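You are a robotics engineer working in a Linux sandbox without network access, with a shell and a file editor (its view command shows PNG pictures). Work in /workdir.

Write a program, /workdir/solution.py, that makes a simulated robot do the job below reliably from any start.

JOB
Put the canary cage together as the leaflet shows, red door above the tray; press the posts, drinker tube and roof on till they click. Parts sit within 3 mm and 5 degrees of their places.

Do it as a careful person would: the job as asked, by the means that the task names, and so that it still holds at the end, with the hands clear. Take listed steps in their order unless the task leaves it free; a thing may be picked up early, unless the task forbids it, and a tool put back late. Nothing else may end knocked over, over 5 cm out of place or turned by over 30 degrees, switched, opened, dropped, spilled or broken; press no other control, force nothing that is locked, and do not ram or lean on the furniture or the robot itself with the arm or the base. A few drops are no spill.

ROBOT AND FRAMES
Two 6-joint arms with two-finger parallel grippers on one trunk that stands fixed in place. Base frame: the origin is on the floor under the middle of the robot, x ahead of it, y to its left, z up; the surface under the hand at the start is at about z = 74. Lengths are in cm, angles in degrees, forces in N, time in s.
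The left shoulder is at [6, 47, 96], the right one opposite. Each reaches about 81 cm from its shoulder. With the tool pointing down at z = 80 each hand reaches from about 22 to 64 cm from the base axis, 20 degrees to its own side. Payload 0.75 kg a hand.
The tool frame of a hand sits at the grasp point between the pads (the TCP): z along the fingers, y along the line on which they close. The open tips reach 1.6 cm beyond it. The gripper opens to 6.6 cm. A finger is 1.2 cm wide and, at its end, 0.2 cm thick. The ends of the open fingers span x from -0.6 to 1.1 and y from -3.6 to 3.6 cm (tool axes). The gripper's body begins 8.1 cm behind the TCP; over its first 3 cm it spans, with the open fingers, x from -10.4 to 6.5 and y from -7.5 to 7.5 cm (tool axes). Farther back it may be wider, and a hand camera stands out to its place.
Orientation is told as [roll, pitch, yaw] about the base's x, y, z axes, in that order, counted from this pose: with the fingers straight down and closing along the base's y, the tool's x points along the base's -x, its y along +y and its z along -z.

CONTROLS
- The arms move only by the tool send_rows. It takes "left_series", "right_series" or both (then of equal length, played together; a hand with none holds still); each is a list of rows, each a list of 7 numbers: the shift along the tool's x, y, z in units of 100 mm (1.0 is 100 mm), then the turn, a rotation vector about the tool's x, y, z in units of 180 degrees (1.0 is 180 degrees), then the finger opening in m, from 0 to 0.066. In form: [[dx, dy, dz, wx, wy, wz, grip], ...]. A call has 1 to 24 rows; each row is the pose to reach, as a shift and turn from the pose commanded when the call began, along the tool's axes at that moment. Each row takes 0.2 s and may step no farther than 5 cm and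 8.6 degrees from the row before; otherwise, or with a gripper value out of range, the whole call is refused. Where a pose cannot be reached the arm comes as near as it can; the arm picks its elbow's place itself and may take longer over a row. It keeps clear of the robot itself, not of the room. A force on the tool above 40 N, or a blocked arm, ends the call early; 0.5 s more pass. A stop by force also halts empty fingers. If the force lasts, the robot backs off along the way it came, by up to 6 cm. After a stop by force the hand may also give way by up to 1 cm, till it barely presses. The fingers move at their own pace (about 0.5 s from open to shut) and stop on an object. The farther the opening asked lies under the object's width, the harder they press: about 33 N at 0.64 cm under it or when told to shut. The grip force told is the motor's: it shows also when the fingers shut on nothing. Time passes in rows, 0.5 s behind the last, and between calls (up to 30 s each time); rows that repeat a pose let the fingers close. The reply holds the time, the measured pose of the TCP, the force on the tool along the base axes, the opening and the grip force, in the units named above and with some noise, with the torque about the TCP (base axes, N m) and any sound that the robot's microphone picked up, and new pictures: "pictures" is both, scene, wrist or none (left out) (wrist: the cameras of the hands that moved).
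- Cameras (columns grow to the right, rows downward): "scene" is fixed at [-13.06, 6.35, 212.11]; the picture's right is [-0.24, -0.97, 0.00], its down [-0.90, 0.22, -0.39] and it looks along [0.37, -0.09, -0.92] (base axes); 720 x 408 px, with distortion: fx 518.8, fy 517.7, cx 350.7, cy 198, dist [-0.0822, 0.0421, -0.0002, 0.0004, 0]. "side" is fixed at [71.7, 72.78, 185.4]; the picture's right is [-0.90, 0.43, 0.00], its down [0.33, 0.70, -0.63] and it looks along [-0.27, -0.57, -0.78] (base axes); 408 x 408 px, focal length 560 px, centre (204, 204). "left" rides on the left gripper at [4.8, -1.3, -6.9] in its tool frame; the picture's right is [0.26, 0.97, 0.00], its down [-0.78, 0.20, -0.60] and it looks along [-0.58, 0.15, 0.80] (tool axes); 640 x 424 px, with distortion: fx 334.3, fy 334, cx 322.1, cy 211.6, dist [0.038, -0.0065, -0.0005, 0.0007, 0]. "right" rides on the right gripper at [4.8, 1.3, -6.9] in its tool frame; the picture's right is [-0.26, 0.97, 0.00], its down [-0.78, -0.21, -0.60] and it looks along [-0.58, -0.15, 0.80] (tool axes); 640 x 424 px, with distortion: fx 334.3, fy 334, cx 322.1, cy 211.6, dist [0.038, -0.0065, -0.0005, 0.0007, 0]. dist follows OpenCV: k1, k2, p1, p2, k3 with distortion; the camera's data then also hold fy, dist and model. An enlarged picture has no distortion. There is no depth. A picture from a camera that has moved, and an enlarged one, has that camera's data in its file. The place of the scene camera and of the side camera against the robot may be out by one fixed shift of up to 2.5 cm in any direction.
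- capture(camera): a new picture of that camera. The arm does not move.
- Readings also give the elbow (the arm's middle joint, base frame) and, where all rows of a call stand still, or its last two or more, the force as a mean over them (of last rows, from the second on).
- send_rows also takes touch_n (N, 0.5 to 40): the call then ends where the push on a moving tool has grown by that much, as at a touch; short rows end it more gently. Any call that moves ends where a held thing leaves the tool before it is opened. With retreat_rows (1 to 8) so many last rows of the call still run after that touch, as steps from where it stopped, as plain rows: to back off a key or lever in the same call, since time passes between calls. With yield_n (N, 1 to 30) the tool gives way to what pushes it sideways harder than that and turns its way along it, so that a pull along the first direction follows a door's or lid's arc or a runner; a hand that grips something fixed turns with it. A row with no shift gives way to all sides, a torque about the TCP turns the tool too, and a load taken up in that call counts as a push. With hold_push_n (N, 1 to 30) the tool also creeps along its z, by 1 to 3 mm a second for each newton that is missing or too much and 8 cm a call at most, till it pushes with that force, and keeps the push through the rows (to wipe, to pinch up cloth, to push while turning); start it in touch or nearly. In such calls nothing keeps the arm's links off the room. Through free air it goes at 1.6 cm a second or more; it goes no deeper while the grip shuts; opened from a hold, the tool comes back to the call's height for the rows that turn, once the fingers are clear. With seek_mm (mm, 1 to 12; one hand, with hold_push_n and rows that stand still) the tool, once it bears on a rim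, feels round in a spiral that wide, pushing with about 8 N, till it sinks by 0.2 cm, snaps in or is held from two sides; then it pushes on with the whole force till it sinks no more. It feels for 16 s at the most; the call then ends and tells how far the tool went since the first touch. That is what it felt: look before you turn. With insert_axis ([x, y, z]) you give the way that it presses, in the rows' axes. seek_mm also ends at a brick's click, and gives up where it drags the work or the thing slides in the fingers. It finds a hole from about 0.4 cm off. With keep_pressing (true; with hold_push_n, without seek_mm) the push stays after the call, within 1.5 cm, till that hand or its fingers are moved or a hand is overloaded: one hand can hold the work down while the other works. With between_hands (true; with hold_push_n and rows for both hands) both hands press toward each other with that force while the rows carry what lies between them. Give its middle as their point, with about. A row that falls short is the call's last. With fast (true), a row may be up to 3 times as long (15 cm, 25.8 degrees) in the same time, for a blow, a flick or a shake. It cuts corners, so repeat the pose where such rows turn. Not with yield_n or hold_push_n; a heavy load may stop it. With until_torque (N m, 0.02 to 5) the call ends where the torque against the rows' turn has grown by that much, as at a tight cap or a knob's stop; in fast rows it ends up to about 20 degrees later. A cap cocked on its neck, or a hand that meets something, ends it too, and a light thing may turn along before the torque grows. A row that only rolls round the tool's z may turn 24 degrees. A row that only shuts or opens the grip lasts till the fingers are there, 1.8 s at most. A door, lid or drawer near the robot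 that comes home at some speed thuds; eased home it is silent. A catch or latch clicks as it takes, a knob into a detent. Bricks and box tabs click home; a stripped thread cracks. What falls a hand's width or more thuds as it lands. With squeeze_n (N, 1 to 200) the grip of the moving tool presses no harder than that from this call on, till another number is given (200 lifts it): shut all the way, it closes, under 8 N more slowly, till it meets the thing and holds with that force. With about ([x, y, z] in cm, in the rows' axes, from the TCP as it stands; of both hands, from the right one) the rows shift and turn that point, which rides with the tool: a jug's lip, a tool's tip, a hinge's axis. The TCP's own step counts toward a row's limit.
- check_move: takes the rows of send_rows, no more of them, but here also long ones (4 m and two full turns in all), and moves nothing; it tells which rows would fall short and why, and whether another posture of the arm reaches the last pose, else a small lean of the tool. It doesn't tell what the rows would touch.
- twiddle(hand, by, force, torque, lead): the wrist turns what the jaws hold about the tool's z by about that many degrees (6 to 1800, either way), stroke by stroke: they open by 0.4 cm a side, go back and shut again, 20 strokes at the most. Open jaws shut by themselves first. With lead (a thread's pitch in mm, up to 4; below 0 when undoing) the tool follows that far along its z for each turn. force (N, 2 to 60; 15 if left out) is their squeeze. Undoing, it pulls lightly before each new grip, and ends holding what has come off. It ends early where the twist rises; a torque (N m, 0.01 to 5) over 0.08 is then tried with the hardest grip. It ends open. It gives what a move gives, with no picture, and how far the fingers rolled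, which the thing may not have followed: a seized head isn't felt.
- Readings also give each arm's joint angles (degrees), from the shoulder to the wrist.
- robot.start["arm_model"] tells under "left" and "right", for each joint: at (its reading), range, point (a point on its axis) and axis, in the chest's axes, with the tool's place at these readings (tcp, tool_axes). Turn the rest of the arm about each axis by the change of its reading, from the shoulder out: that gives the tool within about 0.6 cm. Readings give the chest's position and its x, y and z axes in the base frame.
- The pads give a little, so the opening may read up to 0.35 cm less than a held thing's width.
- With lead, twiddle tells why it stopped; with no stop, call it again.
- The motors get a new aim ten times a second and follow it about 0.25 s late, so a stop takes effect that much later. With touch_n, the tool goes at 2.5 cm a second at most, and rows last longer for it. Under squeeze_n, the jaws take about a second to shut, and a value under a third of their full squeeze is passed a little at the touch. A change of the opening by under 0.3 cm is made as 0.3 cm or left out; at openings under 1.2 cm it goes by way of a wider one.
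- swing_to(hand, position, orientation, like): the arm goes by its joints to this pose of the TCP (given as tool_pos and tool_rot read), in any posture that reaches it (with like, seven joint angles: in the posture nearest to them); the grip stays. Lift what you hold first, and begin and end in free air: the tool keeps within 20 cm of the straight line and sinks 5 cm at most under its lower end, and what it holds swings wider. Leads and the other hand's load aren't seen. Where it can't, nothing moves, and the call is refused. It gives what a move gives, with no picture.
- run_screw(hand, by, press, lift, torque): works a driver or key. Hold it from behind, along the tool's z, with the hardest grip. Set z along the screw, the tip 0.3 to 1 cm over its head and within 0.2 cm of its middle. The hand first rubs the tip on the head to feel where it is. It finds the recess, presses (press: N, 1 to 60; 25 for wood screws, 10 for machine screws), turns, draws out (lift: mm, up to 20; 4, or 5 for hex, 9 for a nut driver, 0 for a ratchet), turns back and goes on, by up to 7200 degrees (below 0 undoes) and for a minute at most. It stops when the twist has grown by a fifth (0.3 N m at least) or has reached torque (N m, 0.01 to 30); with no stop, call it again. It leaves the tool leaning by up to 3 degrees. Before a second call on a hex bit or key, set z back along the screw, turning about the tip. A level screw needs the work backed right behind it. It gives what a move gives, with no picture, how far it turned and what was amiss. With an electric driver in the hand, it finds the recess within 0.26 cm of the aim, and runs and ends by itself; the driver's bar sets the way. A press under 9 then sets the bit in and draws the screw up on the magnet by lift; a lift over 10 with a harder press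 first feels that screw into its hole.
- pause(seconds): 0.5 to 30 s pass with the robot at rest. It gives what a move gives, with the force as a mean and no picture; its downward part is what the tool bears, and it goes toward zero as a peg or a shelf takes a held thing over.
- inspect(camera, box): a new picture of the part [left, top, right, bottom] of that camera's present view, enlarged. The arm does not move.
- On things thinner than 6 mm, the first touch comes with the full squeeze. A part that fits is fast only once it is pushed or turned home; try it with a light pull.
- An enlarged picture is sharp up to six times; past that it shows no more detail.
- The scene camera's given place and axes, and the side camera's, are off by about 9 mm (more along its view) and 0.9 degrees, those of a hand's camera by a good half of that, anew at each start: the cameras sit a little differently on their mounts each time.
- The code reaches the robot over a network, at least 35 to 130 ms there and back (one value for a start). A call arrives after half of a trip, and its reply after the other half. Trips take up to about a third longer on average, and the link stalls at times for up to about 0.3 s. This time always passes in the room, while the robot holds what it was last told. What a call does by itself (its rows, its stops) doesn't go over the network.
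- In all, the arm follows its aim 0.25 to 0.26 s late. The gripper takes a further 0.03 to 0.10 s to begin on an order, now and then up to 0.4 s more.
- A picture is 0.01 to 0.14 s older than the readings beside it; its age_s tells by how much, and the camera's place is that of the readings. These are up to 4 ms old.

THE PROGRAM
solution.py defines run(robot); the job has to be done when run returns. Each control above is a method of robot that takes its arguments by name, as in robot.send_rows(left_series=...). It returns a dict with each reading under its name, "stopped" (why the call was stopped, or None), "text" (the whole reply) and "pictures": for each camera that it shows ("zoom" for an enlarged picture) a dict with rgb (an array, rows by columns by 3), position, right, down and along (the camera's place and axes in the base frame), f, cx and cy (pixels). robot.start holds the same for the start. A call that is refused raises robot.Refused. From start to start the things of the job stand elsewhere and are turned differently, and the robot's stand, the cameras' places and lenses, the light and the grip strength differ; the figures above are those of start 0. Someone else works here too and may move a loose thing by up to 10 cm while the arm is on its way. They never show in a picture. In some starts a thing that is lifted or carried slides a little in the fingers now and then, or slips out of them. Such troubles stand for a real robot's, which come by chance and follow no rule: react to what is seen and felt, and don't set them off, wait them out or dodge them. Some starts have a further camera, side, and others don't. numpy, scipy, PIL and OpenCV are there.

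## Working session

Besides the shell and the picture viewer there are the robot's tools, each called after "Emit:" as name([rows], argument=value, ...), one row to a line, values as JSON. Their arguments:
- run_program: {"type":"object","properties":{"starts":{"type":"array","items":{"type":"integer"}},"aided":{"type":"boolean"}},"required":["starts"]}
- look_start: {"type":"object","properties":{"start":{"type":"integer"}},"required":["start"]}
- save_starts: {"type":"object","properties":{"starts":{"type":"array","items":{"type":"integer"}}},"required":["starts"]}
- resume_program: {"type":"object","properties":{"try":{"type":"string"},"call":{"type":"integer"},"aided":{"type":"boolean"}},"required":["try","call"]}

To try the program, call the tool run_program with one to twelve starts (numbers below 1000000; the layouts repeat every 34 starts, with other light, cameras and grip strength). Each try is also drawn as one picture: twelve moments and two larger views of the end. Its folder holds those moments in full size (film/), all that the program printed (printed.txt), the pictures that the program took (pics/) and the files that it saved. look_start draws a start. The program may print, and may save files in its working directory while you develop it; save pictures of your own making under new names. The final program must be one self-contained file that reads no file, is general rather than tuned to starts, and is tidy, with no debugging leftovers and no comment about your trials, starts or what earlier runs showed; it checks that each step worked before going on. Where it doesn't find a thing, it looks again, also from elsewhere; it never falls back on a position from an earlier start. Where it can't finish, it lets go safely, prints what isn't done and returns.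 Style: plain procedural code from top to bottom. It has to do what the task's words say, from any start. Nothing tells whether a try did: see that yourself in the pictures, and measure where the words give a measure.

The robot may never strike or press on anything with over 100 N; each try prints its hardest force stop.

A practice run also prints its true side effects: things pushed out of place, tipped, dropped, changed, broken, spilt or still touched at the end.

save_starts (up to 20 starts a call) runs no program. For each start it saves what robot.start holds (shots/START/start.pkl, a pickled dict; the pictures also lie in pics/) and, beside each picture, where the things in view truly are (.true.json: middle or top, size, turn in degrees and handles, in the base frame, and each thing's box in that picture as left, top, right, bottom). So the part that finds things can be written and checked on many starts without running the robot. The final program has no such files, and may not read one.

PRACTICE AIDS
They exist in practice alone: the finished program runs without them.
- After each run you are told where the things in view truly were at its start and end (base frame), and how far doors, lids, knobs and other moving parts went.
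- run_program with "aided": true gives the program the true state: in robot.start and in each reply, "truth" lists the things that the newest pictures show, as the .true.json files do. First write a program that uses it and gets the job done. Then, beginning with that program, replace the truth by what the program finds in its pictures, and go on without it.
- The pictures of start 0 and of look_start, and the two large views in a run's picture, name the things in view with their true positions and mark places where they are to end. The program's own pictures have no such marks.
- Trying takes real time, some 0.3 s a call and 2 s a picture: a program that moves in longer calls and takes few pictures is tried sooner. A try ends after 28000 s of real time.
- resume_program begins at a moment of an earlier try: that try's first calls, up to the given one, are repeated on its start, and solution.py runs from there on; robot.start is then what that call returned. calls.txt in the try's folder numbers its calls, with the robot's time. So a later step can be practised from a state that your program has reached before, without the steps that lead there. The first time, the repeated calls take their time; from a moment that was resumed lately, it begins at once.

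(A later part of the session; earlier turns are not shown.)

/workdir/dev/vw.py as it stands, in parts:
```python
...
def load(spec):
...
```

```bash
cd /workdir/dev; cat src/e_belief.py src/f_motion.py
```

```text
# ---------------------------------------------------------------- what is known, and how well
# One Kalman filter holds the arms' joint errors, the cameras' mounts and every thing's pose. A pose is kept against
# the thing's parent: the room (None), the hand that holds it, or the part that it sits on.

FLEX = np.array([0.07, 0.07, 0.08, 0.15, 0.15, 0.2])


def new_slot(cov):
    size = len(state.cov)
    state.cov = np.pad(state.cov, (0, 6))
    state.cov[size:, size:] = cov
    return slice(size, size + 6)


def add_thing(name, shape, parent, pose, cov):
    things[name] = {"shape": shape, "slot": things[name]["slot"] if name in things else new_slot(cov)}
    put_thing(name, parent, pose, cov)


def put_thing(name, parent, pose, cov):
    """Starts anew with a thing, at this pose against its parent."""
    things[name].update(parent=parent, pose=pose)
    slot = things[name]["slot"]
    state.cov[slot], state.cov[:, slot] = 0, 0
    state.cov[slot, slot] = cov


def loosen(name, cm, degrees, axes=np.eye(4)):
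    slot = things[name]["slot"]
    state.cov[slot, slot] += spread(cm, degrees, axes)


def pose_of(name):
    if name is None:
        return np.eye(4)
    if name in HANDS:
        return tool_at(name, joints_now(name))
    return pose_of(things[name]["parent"]) @ things[name]["pose"]


def slope_of(name):
    """How a hand or thing moves (as a twist at the base frame's origin) with the filter's unknowns."""
    if name is None:
        return np.zeros((6, len(state.cov)))
    if name in HANDS:
        slope = slope_of(None)
        twists = joint_twists(link_poses(name, joints_now(name)))
        slope[:, arms[name]["offset slot"]] = slope[:, arms[name]["flex slot"]] = twists
        return slope
    slope = slope_of(things[name]["parent"])
    slope[:, things[name]["slot"]] = adjoint(pose_of(name))
    return slope


def gain_of(slope, info, cov):
    """The filter's gain for a sight of slope @ unknowns that holds this information."""
    across = cov @ slope.T
    return across @ np.linalg.solve(np.eye(6) + info @ slope @ across, info)


def learn(slope, change, info):
    """Takes in that slope @ unknowns is best changed by change, after a sight with this information."""
    across = state.cov @ slope.T
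    step = across @ np.linalg.solve(slope @ across + 1e-10 * np.eye(6), change)
    state.cov -= gain_of(slope, info, state.cov) @ across.T
    state.cov = (state.cov + state.cov.T) / 2
    for arm in arms.values():
        arm["offset"] += step[arm["offset slot"]]
        arm["flex"] += step[arm["flex slot"]]
    for thing in things.values():
        thing["pose"] = thing["pose"] @ twist(step[thing["slot"]])


def read_tool(reply, hand):
    rot = Rotation.from_euler("xyz", reply[hand + "_tool_rot"], degrees=True).as_matrix()
    return frame(rot, reply[hand + "_tool_pos"]) @ DOWN


def note(reply):
    """Takes in a reply's readings. The passing part of a joint's error is forgotten as the arm moves."""
    for hand, arm in arms.items():
        if hand + "_tool_pos" not in reply:
            continue
        told = np.delete(reply[hand + "_joint angles"], 2) * np.where([1, 0, 0, 1, 0, 1], -1 if hand == "left" else 1, 1)
        read = solve_joints(hand, read_tool(reply, hand))
        if read is None or np.abs(read - told).max() > 3:
            read = told
        keep = np.exp(-0.02 - np.abs(read - arm.get("read", read)).max() / 20)
        slot = arm["flex slot"]
        state.cov[slot] *= keep
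        state.cov[:, slot] *= keep
        state.cov[slot, slot] += np.diag(FLEX ** 2) * (1 - keep ** 2)
        arm.update(read=read, flex=arm["flex"] * keep, width=reply[hand + "_gripper_width"],
                   force=np.array(reply[hand + "_ft_force"], float))
    state.heard += reply.get("text", "")
    return reply


def begin(robot):
    arms.clear()
    things.clear()
    state.robot, state.cov, state.heard, state.lens = robot, np.zeros((0, 0)), "", {}
    state.random = np.random.default_rng(1)
    for hand in HANDS:
        arms[hand] = {"offset": np.zeros(6), "flex": np.zeros(6), "trim": np.zeros(6), "stick": np.zeros(6),
                      "offset slot": new_slot(np.diag([1.5, 0.8, 0.8, 2.5, 2.5, 2.5]) ** 2),
                      "flex slot": new_slot(np.diag(FLEX ** 2)), "aim": None, "grip": 6.6, "holds": None}
    note(robot.start)
    for camera in ("scene", *HANDS):
        shot = robot.start["pictures"][camera]
        state.lens[camera] = lens_of(shot)
        if camera == "scene":
            add_thing("scene camera", None, None, told_pose(shot), spread(1.2, 1.0))
        else:
            add_thing(camera + " camera", None, camera, inv(pose_of(camera)) @ told_pose(shot), spread(0.7, 0.6))


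# ---------------------------------------------------------------- moving an arm

SAG = np.array([0, 0.026, 0.022, 0.055, 0.03, 0])
STICK = np.array([0.28, 0.1, 0.35, 0.15, 0.15, 0.22])


def lags(hand, read):
    """How far past their angles the joints are aimed to bear the arm's weight, and their dead bands (degrees)."""
    links = link_poses(hand, read)
    twists = np.degrees(joint_twists(links))
    lever = -(twists[:3] - skew(apply(links[5], (0, 0, -10))) @ twists[3:])[2]
    band = STICK + arms[hand]["stick"] + np.abs(lever) * [0, 0.012, 0, 0, 0, 0]
    return arms[hand]["trim"] - SAG * lever, np.maximum(band, 0.05)


def send(hand, poses, **options):
    """Sends the tool's aim through these poses. False if the arm was stopped or fell short."""
    arm, poses = arms[hand], list(poses)
    while poses:
        back, rows, last = inv(arm["aim"]), [], np.zeros(6)
        while poses and len(rows) < 24:
            row = untwist(back @ poses[0])
            over = max(norm(row[:3] - last[:3]) / 4.9, np.degrees(norm(row[3:] - last[3:])) / 8.4)
            if rows and (norm(row[3:]) > 2.6 or over > 1 and norm(row[3:]) > 1):
                break
            if over > 1:
                poses.insert(0, blend(arm["aim"], poses[0], 0.5))
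                continue
            arm["aim"], last = poses.pop(0), row
            rows.append([*(row[:3] / 10).tolist(), *(row[3:] / np.pi).tolist(), arm["grip"] / 100])
        reply = note(state.robot.send_rows(**{hand + "_series": rows}, **options))
        if reply["stopped"] or "out of reach" in reply["text"]:
            log(hand, "stopped:", reply["text"].split("\n")[-2:])
            arm.update(aim=tool_at(hand, arm["read"]), adrift=True)
            return False
    return True


def take_aim(hand):
    """In free air, gives the arm an aim that is known, at about the place where it stands."""
    arm = arms[hand]
    aim = tool_at(hand, arm["read"] + lags(hand, arm["read"])[0])
    angles = Rotation.from_matrix((aim @ DOWN)[:3, :3]).as_euler("xyz", degrees=True)
    try:
        note(state.robot.swing_to(hand=hand, position=aim[:3, 3].tolist(), orientation=angles.tolist()))
        arm.update(aim=aim, adrift=False)
    except state.robot.Refused:
        arm.update(aim=tool_at(hand, arm["read"]) if arm["aim"] is None else arm["aim"], adrift=True)


def follow(hand, path, free=True, press=None, hold=0, **options):
    """Takes the joints through true angles, one set for each row, aiming past their sag and friction.

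    Moves in free air teach the sag and the friction. With press, the aim also gives way for that force (N)."""
    arm = arms[hand]
    reads = [arm["read"]] + [q - arm["offset"] - arm["flex"] for q in path]
    way, aims = np.zeros(6), []
    for k in range(1, len(reads)):
        way = np.clip((reads[min(k + 1, len(path))] - reads[max(k - 2, 0)]) / 0.06, -1, 1)
        sag, band = lags(hand, reads[k])
        aims.append(reads[k] + sag + way * band + (0 if press is None else press * k / len(path)))
    done = send(hand, [tool_at(hand, q) for q in aims + aims[-1:] * hold], **options)
    if done and free:
        sag, band = lags(hand, arm["read"])
        rest = aims[-1] - arm["read"] - sag
        slid = (arm["read"] - reads[0]) * way > 0.1
        miss = np.clip(rest - np.where(slid, way * band, np.clip(rest, -band, band)), -0.8, 0.8)
        arm["trim"] = np.clip(arm["trim"] + 0.45 * miss, -1.2, 1.2)
        arm["stick"] = np.clip(arm["stick"] + 0.1 * miss * way * slid, -0.15, 0.4)
    return done


def line_to(hand, goal, pace=1.5, start=None):
    """True joint angles along a straight line of the tool, pace cm apart. None if a part is out of reach."""
    start = pose_of(hand) if start is None else start
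    length, angle = gap(start, goal)
    count = int(max(length / pace, angle / (2.5 * pace))) + 1
    path = [solve_joints(hand, blend(start, goal, k / count)) for k in range(count + 1)]
    if any(q is None for q in path) or np.abs(np.diff(path, axis=0)).max() > 25:
        return None
    return path[1:]


def slide(hand, goal, pace=1.5, **options):
    path = line_to(hand, goal, pace)
    if path is None:
        raise Trouble(f"the {hand} arm can't follow the line")
    return follow(hand, path, **options)


def miss_at(hand, goal, points):
    """How far points of the tool (in its axes) lie from where they are with the tool at goal."""
    return apply(pose_of(hand), points) - apply(goal, points)


def settle(hand, goal, tolerance=0.1, points=((0, 0, 0),), weights=(1, 1, 1), tries=5):
    """Corrects the tool in free air till it reads close to goal."""
    for _ in range(tries):
        if norm(miss_at(hand, goal, points) * weights, axis=1).max() < tolerance:
            return True
        slide(hand, goal, 1.0)
    return False


def set_grip(hand, width, rows=3, **options):
    arms[hand]["grip"] = float(np.clip(width, 0, 6.6))
    send(hand, [arms[hand]["aim"]] * rows, **options)


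# ---------------------------------------------------------------- keeping clear

def holder_of(name):
    while name in things:
        name = things[name]["parent"]
    return name


def room_for(hand, without=(), alone=False):
    """Points on everything that is in an arm's way."""
    clouds = [apply(pose_of(name), thing["shape"]["cloud"]) for name, thing in things.items()
              if thing["shape"] and name not in without and holder_of(name) != hand]
    clouds.append(np.linspace((DECK_EDGE, -70, DECK), (DECK_EDGE, 70, DECK), 100))
    if not alone:
        clouds += [apply(pose, shape["cloud"]) for shape, pose in arm_bodies(OTHER[hand])]
    points = np.vstack(clouds)
    return {"points": points, "tree": cKDTree(points)}


def floor_gap(points):
    """How far points stay over the table, and over the robot's own deck."""
    over_deck = np.maximum(points[:, 0] - DECK_EDGE, points[:, 2] - DECK)
    return min(points[:, 2].min() - TABLE, over_deck.min())


def clearance(hand, q, room, width=None, load=None, fingers=True):
    """The least gap (cm, up to 4) between the arm at true angles q, or its load of points, and the room."""
    least, bodies = 4.0, arm_bodies(hand, q, width)
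    for shape, pose in bodies:
        local = apply(inv(pose), room["points"])
        near = local[((local > shape["corners"].min(0) - 4) & (local < shape["corners"].max(0) + 4)).all(1)]
        first = 0 if fingers or shape is LIMB else 2
        if len(near):
            least = min(least, outside(shape, near)[first:].min())
        least = min(least, floor_gap(apply(pose, shape["corners"][8 * first:])))
    if load is not None:
        points = apply(bodies[0][1], load)
        least = min(least, floor_gap(points), room["tree"].query(points, distance_upper_bound=5)[0].min() - 0.4)
    return least


def load_of(hand):
    name = arms[hand]["holds"]
    return None if name is None else apply(things[name]["pose"], things[name]["shape"]["cloud"])


def sweep(hand, a, b):
    """How far (cm) the hand's farthest parts travel between two sets of joint angles, and how far it turns."""
    poses = [tool_at(hand, a + (b - a) * part) for part in np.linspace(0, 1, 7)]
    steps = np.array([gap(p, q) for p, q in zip(poses, poses[1:])]).max(0) * 6
    return steps[0], steps[1]


def leg_is_clear(hand, a, b, room, load, ends):
    """Whether the arm keeps its distance from a to b; near the path's two ends it may be as close as it is there."""
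    length, angle = sweep(hand, a, b)
    count = int((length + 0.25 * angle) / 2.5) + 2
    for k in sorted(range(count + 1), key=lambda k: abs(k - count / 2)):
        q = a + (b - a) * k / count
        need = min([2.5] + [room_there + 0.12 * np.abs(q - end).max() for end, room_there in ends]) - 0.3
        if clearance(hand, q, room, load=load) < need:
            return False
    return True


def raised(q, lift):
    return np.clip(q + lift * np.array([0, -1, 0.25, 0, 0.75, 0]), LOWEST, HIGHEST)


def find_path(hand, goal, room):
    start, load = joints_now(hand), load_of(hand)
    ends = [(q, clearance(hand, q, room, load=load)) for q in (start, goal)]
    if ends[1][1] < 0.2:
        return None
    if leg_is_clear(hand, start, goal, room, load, ends):
        return [goal]
    stops = []
    for end in (start, goal):
        options = [raised(end, lift) for lift in (0, 8, 16, 28, 42, 60)]
        options += [np.clip(end + state.random.normal(size=6) * [15, 12, 15, 20, 20, 20] - [0, 15, 0, 0, 0, 0],
                            LOWEST, HIGHEST) for _ in range(6)]
        stops.append([(k, q) for k, q in enumerate(options) if leg_is_clear(hand, end, q, room, load, ends)])
    for (i, a), (j, b) in sorted(itertools.product(*stops), key=lambda pair: pair[0][0] + pair[1][0]):
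        if (i or j) and leg_is_clear(hand, a, b, room, load, ends):
            return [q for q, lifted in ((a, i), (b, j)) if lifted] + [goal]
    return None


def run_path(hand, path):
    if arms[hand].get("adrift", True):
        take_aim(hand)
    rows, a = [], joints_now(hand)
    for b in path:
        length, angle = sweep(hand, a, b)
        count = int(max(length / 4.4, angle / 7.6)) + 1
        speeds = np.ones(count) if count < 3 else np.r_[0.5, np.ones(count - 1), 0.5]
        rows += [a + (b - a) * part for part in np.cumsum(speeds) / speeds.sum()]
        a = b
    if not follow(hand, rows):
        raise Trouble(f"the {hand} arm was stopped on its way")


def rest_angles(hand):
    return np.array([-25 if hand == "left" else 25, -55, 125, 0, 95, 0.0])


def park(hand):
    goal = rest_angles(hand)
    if np.abs(joints_now(hand) - goal).max() > 8:
        path = find_path(hand, goal, room_for(hand))
        run_path(hand, path or [raised(joints_now(hand), 25), goal])


def travel(hand, goal):
    """Takes the arm to true joint angles by a clear way; the other arm makes room if it has to."""
    path = find_path(hand, goal, room_for(hand))
    if path is None and arms[OTHER[hand]]["holds"] is None:
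        park(OTHER[hand])
        path = find_path(hand, goal, room_for(hand))
    if path is None:
        raise Trouble(f"no clear way for the {hand} arm")
    run_path(hand, path)
```

```bash
cd /workdir/dev; cat src/g_look.py dv.py exp.py vw.py
```

```text
# ---------------------------------------------------------------- looking

def bodies_from(eye, without=()):
    """Everything that can hide something, with its pose in the axes of a camera at eye."""
    bodies = [(thing["shape"], pose_of(name)) for name, thing in things.items() if thing["shape"] and name not in without]
    bodies += [(DECK_SHAPE, np.eye(4)), *arm_bodies("left"), *arm_bodies("right")]
    back = inv(eye)
    return [(shape, back @ pose) for shape, pose in bodies]


def zoom_box(camera, eye, focus, radius):
    """The part of a camera's view that shows a ball round focus, and about the lens of its enlarged picture."""
    lens, spot = state.lens[camera], apply(inv(eye), focus)
    middle = project(lens, spot)
    if spot[2] < 3 or (middle < 0).any() or (middle > lens["size"]).any():
        return None, None
    zoom = np.clip(lens["size"][1] * spot[2] / (2 * radius * lens["f"][1]), 1, 6)
    half = lens["size"] / zoom / 2
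    corner = np.clip(middle, half, lens["size"] - half) - half
    return np.r_[corner, corner + 2 * half], {**lens, "f": lens["f"] * zoom, "c": (lens["c"] - corner) * zoom}


def take_picture(camera, focus=None, radius=None):
    part = None if focus is None else zoom_box(camera, pose_of(camera + " camera"), focus, radius)[0]
    if part is None or part[2] - part[0] > 0.9 * state.lens[camera]["size"][0]:
        reply = note(state.robot.capture(camera=camera))
    else:
        reply = note(state.robot.inspect(camera=camera, box=np.round(part).astype(int).tolist()))
    return {**prepare(next(iter(reply["pictures"].values()))), "camera": camera + " camera"}


def best_fit(pic, shape, told, cov, others):
    """The best of several fits near a told pose: (pose, information, share of the edges found)."""
    _, slope = slopes(pic, told, {"point": shape["corners"], "normal": np.full((len(shape["corners"]), 2), 0.7)})
    reach = np.sqrt(np.median(np.sum(slope @ cov * slope, 1)))
    fits = [refine(pic, shape, told, told, cov, others, (int(np.clip(2.5 * reach, 6, 16)), 6, 4))]
    if reach > 2.5:
        for _, start in scatter_search(pic, shape, told, cov, others):
            if gap(start, fits[0][0])[0] > 0.03:
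                fits.append(refine(pic, shape, start, told, cov, others))
    offs = [untwist(inv(told) @ fit[0]) for fit in fits]
    return fits[np.argmax([fit[2] - 0.004 * off @ inv(cov) @ off for fit, off in zip(fits, offs)])]


def sight(pic, name, least=0.5, shape=None):
    """Fits a thing in a picture, and learns from that if enough of its edges were found."""
    eye, pose = pose_of(pic["camera"]), pose_of(name)
    slope = adjoint(inv(pose)) @ (slope_of(name) - slope_of(pic["camera"]))
    cov = slope @ state.cov @ slope.T + spread(0.002, 0.005)
    told, others = inv(eye) @ pose, [] if shape else bodies_from(eye, [name])
    found, info, share = best_fit(pic, shape or things[name]["shape"], told, cov, others)
    change = untwist(inv(told) @ found)
    log(f"  sight {pic['camera']} {name}: share {share:.2f} d2 {change @ inv(cov) @ change:.1f}", change * [1, 1, 1, 57, 57, 57])
    show(pic, name, shape or things[name]["shape"], found, others, share)
    if share < least:
        return False
    learn(slope, change, info)
    return True


def doubt(name, against, focus, weights, cov):
    """Standard error (cm) of where a thing lies against another, near focus."""
    slope = slope_of(name) - slope_of(against)
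    rows = np.vstack([np.reshape(weights, (3, 1)) * (slope[:3] - skew(point) @ slope[3:]) for point in np.atleast_2d(focus)])
    return np.sqrt(np.sum(rows @ cov * rows, 1).reshape(-1, 3).sum(1).max())


def cov_after(camera, names, focus, radius, q=None):
    """The filter's covariance as it would be after a look by a camera, whose arm may stand at other angles."""
    cov, kept = state.cov.copy(), None
    if q is not None:
        arm = arms[camera]
        kept, arm["read"] = arm["read"], q - arm["offset"] - arm["flex"]
        cov[arm["flex slot"]], cov[:, arm["flex slot"]] = 0, 0
        cov[arm["flex slot"], arm["flex slot"]] = np.diag(FLEX ** 2)
    eye = pose_of(camera + " camera")
    lens = zoom_box(camera, eye, focus, radius)[1]
    for name in names if lens else ():
        pose = pose_of(name)
        marks = edge_marks(lens, things[name]["shape"], inv(eye) @ pose, bodies_from(eye, [name]), most=90)
        if len(marks["own"]) >= 20:
            flow = slopes(lens, inv(eye) @ pose, marks)[1]
            clear = np.where(marks["same"].all(1), 0.3, 0.8) * min(1.0, len(flow) / 60)
            slope = adjoint(inv(pose)) @ (slope_of(name) - slope_of(camera + " camera"))
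            info = (flow.T * mark_weights(lens, inv(eye) @ pose, marks) * clear) @ flow
            cov -= gain_of(slope, info, cov) @ (slope @ cov)
    if kept is not None:
        arms[camera]["read"] = kept
    return cov


def effort(a, b):
    """About how many seconds an arm takes between two sets of joint angles."""
    return np.abs(a - b) @ [0.03, 0.025, 0.02, 0.012, 0.015, 0.012]


def viewpoints(hand, focus, radius, room, heights=(12, 28, 45, 62, 82), count=26):
    """Joint angles from which the hand's camera sees a ball round focus over its fingers, from different sides."""
    mount = things[hand + " camera"]["pose"]
    ray = mount[:3, :3] @ [0, -0.26, 0.966]
    aside = np.cross(ray, [0, 1, 0]) / norm(np.cross(ray, [0, 1, 0]))
    back = inv(frame(np.c_[aside, np.cross(ray, aside), ray], mount[:3, 3]))
    now, found = joints_now(hand), []
    for height in heights:
        for bearing in np.arange(0, 360, 22.5 if height < 70 else 90):
            line = shift(*focus) @ turn("z", bearing) @ turn("y", 90 + height)
            options = [(joints_for(hand, line @ shift(z=-max(15, 2.6 * radius) - far) @ turn("z", roll) @ back), far)
                       for far in (2, 8, 16) for roll in (0, 90, 180, 270)]
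            options = sorted([(effort(now, q) + 0.15 * far, k, q) for k, (q, far) in enumerate(options) if q is not None])
            clear = next(((cost, q) for cost, _, q in options[:6] if clearance(hand, q, room, load=load_of(hand)) > 3), None)
            found += [clear] if clear else []
    found.sort(key=lambda option: option[0])
    return [found[int(k)] for k in np.linspace(0, len(found) - 1, min(count, len(found)))]


def measure(names, against, focus, radius, tolerance, movers=(), weights=(1, 1, 1), most=4, spots=None):
    """Looks at things near focus till the first is known well enough against a hand or another thing.

    Each look is the one that tells most for its time; the hands named as movers may go to look. Gives the names of
    the things that were seen."""
    spots = focus if spots is None else spots
    used, seen = [], set()
    for _ in range(most):
        now = doubt(names[0], against, spots, weights, state.cov)
        if now < tolerance and seen >= set(names):
            break
        options = [(0, camera, None) for camera in ("scene", *HANDS)]
        for hand in movers:
            options += [(1 + cost, hand, q) for cost, q in viewpoints(hand, focus, radius, room_for(hand))]
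        rated = []
        for cost, camera, q in options:
            place = (pose_of(camera + " camera") if q is None else tool_at(camera, q) @ things[camera + " camera"]["pose"])[:3, 3]
            if all(camera != before or norm(place - there) > 8 for before, there in used):
                after = doubt(names[0], against, spots, weights, cov_after(camera, names, focus, radius, q))
                gain = np.log(now / max(after, 0.9 * min(tolerance, now) * 0.9))
                rated.append((gain / (4 + cost), gain, len(rated), camera, q, place))
        for _, gain, _, camera, q, place in sorted(rated, reverse=True)[:4]:
            path = [] if q is None else find_path(camera, q, room_for(camera))
            if path is not None:
                break
        else:
            break
        if gain < 0.03:
            break
        if path:
            run_path(camera, path)
        used.append((camera, place))
        pic = take_picture(camera, focus, radius)
        seen |= {name for name in names[::-1] if sight(pic, name)}
    log("measure", names, "doubt %.3f" % doubt(names[0], against, spots, weights, state.cov), "seen", seen, len(used))
    return seen


def sight_fingers(hand):
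    """Finds the open fingers in the hand's own camera, which tells how the camera sits on the hand."""
    add_thing("fingers", None, hand, np.eye(4), spread(0.01, 0.1))
    return sight(take_picture(hand), "fingers", 0.4, make_shape(finger_tips(arms[hand]["width"]), 0.1))
"""dev helpers on top of the source parts"""
import sys,glob,pickle,json,time,os
sys.path.insert(0,'/workdir/dev')
import numpy as np
DEV=dict(n=0,truth=None,show=True,shots=[])
def log(*a): print(('%6.1f'%DEV.get('t',0)),*a)
def show(pic,name,shape,pose,others,share):
    if not DEV['show']: return
    DEV['n']+=1;os.makedirs('ov',exist_ok=True)
    im=overlay(pic,[(shape,pose)],others);cv2.putText(im,'%s %.2f t%.0f'%(name,share,DEV.get('t',0)),(3,im.shape[0]-6),0,.5,(0,0,255),1)
    cv2.imwrite('ov/%03d.jpg'%DEV['n'],im)
for _f in sorted(glob.glob('/workdir/dev/src/[a-z]_*.py')):
    exec(compile(open(_f).read(),_f,'exec'),globals())
np.set_printoptions(precision=2,suppress=True,linewidth=170)
_note=note
def note(reply):
    DEV['t']=reply.get('t',DEV.get('t',0))
    if reply.get('truth'): DEV['truth']=reply['truth']
    DEV['reply']=reply
    return _note(reply)
def overlay(pic,bodies,others=(),sc=1.0,crop=None,gain=1):
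    im=np.clip(pic['rgb'][:,:,::-1]*gain,0,255).astype('u1').copy()
    if sc!=1: im=cv2.resize(im,None,fx=sc,fy=sc,interpolation=cv2.INTER_CUBIC)
    for k,(shape,pose) in enumerate(bodies):
        m=edge_marks(pic,shape,pose,list(others)+[b for j,b in enumerate(bodies) if j!=k],most=1500)
        if not len(m['own']): continue
        px=(project(pic,apply(pose,m['point']))+.5)*sc
        for (u,v),s,c in zip(px,m['same'],m['own']):
            cv2.circle(im,(int(u),int(v)),0 if sc<1.5 else 1,(255,0,255) if s.all() else (0,255,255) if c not in(YELLOW,WHITE,WOOD) else (255,0,0),-1)
    if crop is not None: im=im[int(crop[1]*sc):int(crop[3]*sc),int(crop[0]*sc):int(crop[2]*sc)]
    return im
def sheet(ims,cols,name='/workdir/dev/o.png',labels=None):
    H=max(i.shape[0] for i in ims);W=max(i.shape[1] for i in ims)
    ims=[cv2.copyMakeBorder(i,0,H-i.shape[0],0,W-i.shape[1],0) for i in ims]
    for k,i in enumerate(ims): cv2.putText(i,str(labels[k] if labels else k),(3,14),0,0.5,(0,0,255),1)
    while len(ims)%cols: ims.append(np.zeros_like(ims[0]))
    cv2.imwrite(name,np.vstack([np.hstack(ims[r:r+cols]) for r in range(0,len(ims),cols)]))
def truth_pose(t,z=None):
    return shift(t['centre'][0],t['centre'][1],t['foot_top_z'][0] if z is None else z)@turn('z',t['yaw'])
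def record(camera,focus,radius,tag):
    "a picture kept with the camera's believed pose"
    pic=take_picture(camera,focus,radius);shot=next(iter(DEV['reply']['pictures'].values()))
    DEV['shots'].append(dict(tag=tag,shot=shot,eye=pose_of(camera+' camera'),truth=DEV['truth'],tools={h:pose_of(h) for h in HANDS},widths={h:arms[h]['width'] for h in HANDS}))
    return pic
def fit_dims(build,dims,free,views,pose,spans=(6,4,3,3),cov=None,sig=0.3,eye=(0.06,0.15)):
    """views: [pic, pose of the thing's parent in the camera, extra dims]; fits dims and one pose, and a small error for each view"""
    dims=dict(dims);d0=dict(dims);prior=pose.copy();cov=spread(.5,3) if cov is None else cov;n=len(free)
    loc=[np.eye(4) for v in views]
    for span in spans:
        cache={}
        def get(extra):
            k=tuple(sorted(extra.items()))
            if k not in cache:
                sh=build({**dims,**extra});D=[]
                for f in free:
                    a=build({**dims,**extra,f:dims[f]+0.002})
                    key=lambda s:np.c_[s['point'],s['na']*3,s['nb']*3]
                    key2=lambda s:np.c_[s['point'],s['nb']*3,s['na']*3]
                    tr=cKDTree(np.vstack([key(a),key2(a)]));dd,ii=tr.query(key(sh));ii%=len(a['point'])
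                    d=(a['point'][ii]-sh['point']);d-=sh['along']*np.sum(d*sh['along'],1)[:,None];d[norm(d,axis=1)>0.02]=0
                    D.append(d/0.002)
                cache[k]=sh,D
            return cache[k]
        N=n+6+6*len(views);rows=[];shares=[]
        for i,(pic,par,ex) in enumerate(views):
            sh,D=get(ex);P=par@pose@loc[i]
            m=edge_marks(pic,sh,P,ex.get('others',()) if 0 else pic.get('others',()),most=1000)
            if len(m['own'])<10: shares.append(0);continue
            px,J=slopes(pic,P,m);where,suit=edge_finds(pic,m,px,span)
            A=np.zeros((len(J),N));A[:,n:n+6]=J;A[:,n+6+6*i:n+12+6*i]=J
            for k,d in enumerate(D): A[:,k]=np.sum(J[:,:3]*d[m['index']],1)
            rows.append((A,where,suit,mark_weights(pic,P,m)*8));shares.append((suit*np.exp(-.5*(where/1.5)**2)).max(1).mean())
        A,where,suit,w=(np.concatenate(r) for r in zip(*rows))
        from scipy.linalg import block_diag
        W=block_diag(np.eye(n)/sig**2,inv(cov),*[inv(spread(*eye))]*len(views))
        off=np.r_[[dims[k]-d0[k] for k in free],untwist(inv(prior)@pose),np.concatenate([untwist(l) for l in loc])];x=np.zeros(N)
        for width in np.geomspace(span/2,max(1,span/4),6):
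            miss=where-(A@x)[:,None];vote=suit*np.exp(-.5*(miss/width)**2);vote/=vote.sum(1,keepdims=True)+.15
            H=(A.T*w*vote.sum(1))@A+W;x+=np.linalg.solve(H,A.T@(w*(vote*miss).sum(1))-W@(off+x))
        for k,s in zip(free,x): dims[k]+=s
        pose=pose@twist(x[n:n+6]);loc=[l@twist(x[n+6+6*i:n+12+6*i]) for i,l in enumerate(loc)]
    print(' '.join(f'{k}={dims[k]:.3f}({s:.3f})' for k,s in zip(free,np.sqrt(np.diag(inv(H))))),'shares',np.round(shares,2))
    return dims,pose,[v[1]@pose@l for v,l in zip(views,loc)]
"aided set-up for experiments"
from dv import *
def T(name,k=0): return [t for t in DEV['truth0'] if t['name']==name][k]
def aided_begin(robot,n=4):
    sys.stdout=open('out.txt','w',buffering=1)
    begin(robot);DEV['truth0']=robot.start['truth']
    for k,t in enumerate(DEV['truth0']):
        sx,sy,sz=t['size']
        if t['name']=='cage base': add_thing('base',BASE,None,truth_pose(t),spread((.05,.05,.01),(.05,.05,.5)))
        else: add_thing(t['name']+str(k),make_shape([box((-sx/2,sx/2),(-sy/2,sy/2),(0,sz),WOOD)]),None,truth_pose(t),spread(.1,1))
    P=[truth_pose(t) for t in DEV['truth0'] if t['name']=='corner post']
    add_thing('corner post16',things['corner post15']['shape'],None,P[2]@inv(P[1])@P[2],spread(.1,1))
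    for h in HANDS: take_aim(h);run_path(h,[raised(joints_now(h),15),rest_angles(h)])
    b=apply(pose_of('base'),(0,0,3))
    sight(take_picture('scene',b,16),'base')
    for h in HANDS:
        V=viewpoints(h,b,12,room_for(h),heights=(35,55,75),count=99)
        for k in range(n):
            sc=[np.trace(cov_after(h,['base'],b,12,q)[arms[h]['offset slot'],arms[h]['offset slot']])*(1+.05*c) for c,q in V]
            c,q=V.pop(int(np.argmin(sc)));travel(h,q);sight(take_picture(h,b,13),'base')
        log(h,arms[h]['offset'],things[h+' camera']['pose'][:3,3])
        if DEV.get('fingers'):
            for g in(3.5,1.2,6.6): set_grip(h,g,5);record(h,None,None,'fingers')
        park(h)
def tour(tag,p,r,n=5,heights=(8,22,40,65,85)):
    V=[(h,q) for h in HANDS for c,q in viewpoints(h,p,r,room_for(h,alone=True),heights=heights,count=99)]
    dirs=[];D=[]
    for h,q in V:
        eye=tool_at(h,q)@things[h+' camera']['pose'];d=eye[:3,3]-p;D.append(d/norm(d))
    if not V: log('no view',tag);return
    D=np.array(D);ch=[int(np.argmin(D[:,2]))]
    while len(ch)<min(n,len(V)): ch.append(int(np.argmin((D@D[ch].T).max(1))))
    for k in sorted(ch,key=lambda k:(V[k][0],V[k][1][5])):
        h,q=V[k]
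        if norm(pose_of(OTHER[h])[:3,3]-p)<40: park(OTHER[h])
        try: travel(h,q)
        except Trouble as e: log(e);continue
        record(h,p,r,tag)
def save(): pickle.dump(DEV['shots'],open('shots.pkl','wb'))
import sys; sys.path.insert(0,'/workdir/dev')
from dv import *
def load(spec):
    "run:tag[,run:tag]"
    out=[]
    for s in spec.split(','):
        run,tag=s.split(':')[:2]
        L=[e for e in pickle.load(open(glob.glob(f'/workdir/runs/{run}*/shots.pkl')[0],'rb')) if e['tag']==tag]
        if s.count(':')>1: L=[L[int(k)%len(L)] for k in s.split(':')[2].split('.')]
        out+=L
    return out
def upright(im,eye):
    u=eye[2,:2];a=np.degrees(np.arctan2(u[0],-u[1]));k=int(np.round(a/90))%4
    return np.ascontiguousarray(np.rot90(im,k))
def sq(im,n=424):
    h,w=im.shape[:2];return im[(h-n)//2:(h+n)//2,(w-n)//2:(w+n)//2] if min(h,w)>=n else cv2.resize(sq(im,min(h,w)),(n,n))
if __name__=='__main__':
    L=load(sys.argv[1]);cols=int(sys.argv[2])
    ims=[upright(e['shot']['rgb'][:,:,::-1],e['eye']) for e in L]
    ims=[np.clip(255*(i/255.)**0.75,0,255).astype('u1') for i in ims]
    if len(sys.argv)>3: ims=[sq(i) for i in ims]
    sheet(ims,cols)
```

```bash
cd /workdir/dev; python3 - <<'E'
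from vw import *
for s in (0,7,24):
    L=pickle.load(open(f'/workdir/runs/013_start{s}/shots.pkl','rb'))
    from collections import Counter
    print(s,Counter(e['tag'] for e in L))
for t in L[5]['truth']: print(t)
E
python3 vw.py 013_start0:tray,013_start24:tray 3
```

```text
0 Counter({'fingers': 6, 'foot': 6, 'feeder': 6, 'rack': 5, 'tube': 5, 'cuttle': 5, 'roof': 5, 'perch': 5, 'tray': 4, 'posts': 4, 'pin': 4, 'grille': 4, 'door': 3, 'clip': 3, 'hole': 3, 'scene': 1})
7 Counter({'fingers': 6, 'foot': 6, 'feeder': 6, 'tray': 5, 'rack': 5, 'tube': 5, 'cuttle': 5, 'roof': 5, 'perch': 5, 'grille': 5, 'posts': 4, 'pin': 4, 'door': 3, 'clip': 3, 'hole': 3, 'scene': 1})
24 Counter({'fingers': 6, 'rack': 6, 'foot': 6, 'feeder': 6, 'tray': 5, 'tube': 5, 'cuttle': 5, 'perch': 5, 'posts': 4, 'pin': 4, 'roof': 4, 'grille': 4, 'door': 3, 'clip': 3, 'hole': 3, 'scene': 1})
{'name': 'cage base', 'centre': [39.6, -5.4, 76.3], 'size': [22.8, 14.8, 4.6], 'yaw': -93.0, 'tilt': 0, 'foot_top_z': [74.0, 78.6]}
{'name': 'dirt tray', 'centre': [29.0, 29.5, 75.0], 'size': [18.0, 14.8, 2.0], 'yaw': -92.0, 'tilt': 0, 'foot_top_z': [74.0, 76.0]}
{'name': 'floor grille', 'centre': [29.8, -40.8, 75.1], 'size': [17.8, 10.2, 2.2], 'yaw': -90.0, 'tilt': 0, 'foot_top_z': [74.0, 76.2]}
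{'name': 'door panel', 'centre': [58.6, 27.0, 81.5], 'size': [19.0, 1.6, 13.9], 'yaw': -113.0, 'tilt': 2, 'foot_top_z': [74.6, 88.5]}
{'name': 'clip panel', 'centre': [61.4, 25.8, 81.5], 'size': [19.0, 1.9, 13.9], 'yaw': 67.0, 'tilt': 3, 'foot_top_z': [74.5, 88.5]}
{'name': 'end panel', 'centre': [56.1, 35.9, 81.5], 'size': [11.0, 0.4, 13.9], 'yaw': -113.0, 'tilt': 2, 'foot_top_z': [74.6, 88.5]}
{'name': 'end panel', 'centre': [50.5, 22.6, 81.5], 'size': [11.0, 0.4, 13.9], 'yaw': -113.0, 'tilt': 2, 'foot_top_z': [74.6, 88.5]}
{'name': 'perch', 'centre': [37.8, -31.5, 75.8], 'size': [1.2, 11.3, 1.2], 'yaw': 1.0, 'tilt': 0, 'foot_top_z': [75.2, 76.4]}
{'name': 'perch', 'centre': [41.4, -31.5, 75.8], 'size': [1.2, 11.3, 1.2], 'yaw': 1.0, 'tilt': 0, 'foot_top_z': [75.2, 76.4]}
{'name': 'cuttlebone', 'centre': [50.8, -16.4, 77.5], 'size': [3.2, 1.0, 7.0], 'yaw': -86.0, 'tilt': 0, 'foot_top_z': [74.0, 81.0]}
{'name': 'seed feeder', 'centre': [36.2, -58.5, 76.0], 'size': [4.4, 4.0, 4.0], 'yaw': -127.0, 'tilt': 0, 'foot_top_z': [74.0, 78.0]}
{'name': 'seed feeder', 'centre': [27.3, -55.7, 76.0], 'size': [4.4, 4.0, 4.0], 'yaw': -156.0, 'tilt': 0, 'foot_top_z': [74.0, 78.0]}
{'name': 'drinker foot', 'centre': [31.4, 12.9, 76.1], 'size': [3.0, 5.3, 4.2], 'yaw': -70.0, 'tilt': 0, 'foot_top_z': [74.0, 78.2]}
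{'name': 'corner post', 'centre': [54.1, 8.0, 83.0], 'size': [1.8, 1.8, 16.9], 'yaw': -78.0, 'tilt': 0, 'foot_top_z': [74.6, 91.5]}
{'name': 'corner post', 'centre': [55.2, 3.1, 83.0], 'size': [1.8, 1.8, 16.9], 'yaw': -78.0, 'tilt': 0, 'foot_top_z': [74.6, 91.5]}
{'name': 'corner post', 'centre': [56.3, -1.8, 83.0], 'size': [1.8, 1.8, 16.9], 'yaw': -78.0, 'tilt': 0, 'foot_top_z': [74.6, 91.5]}
```

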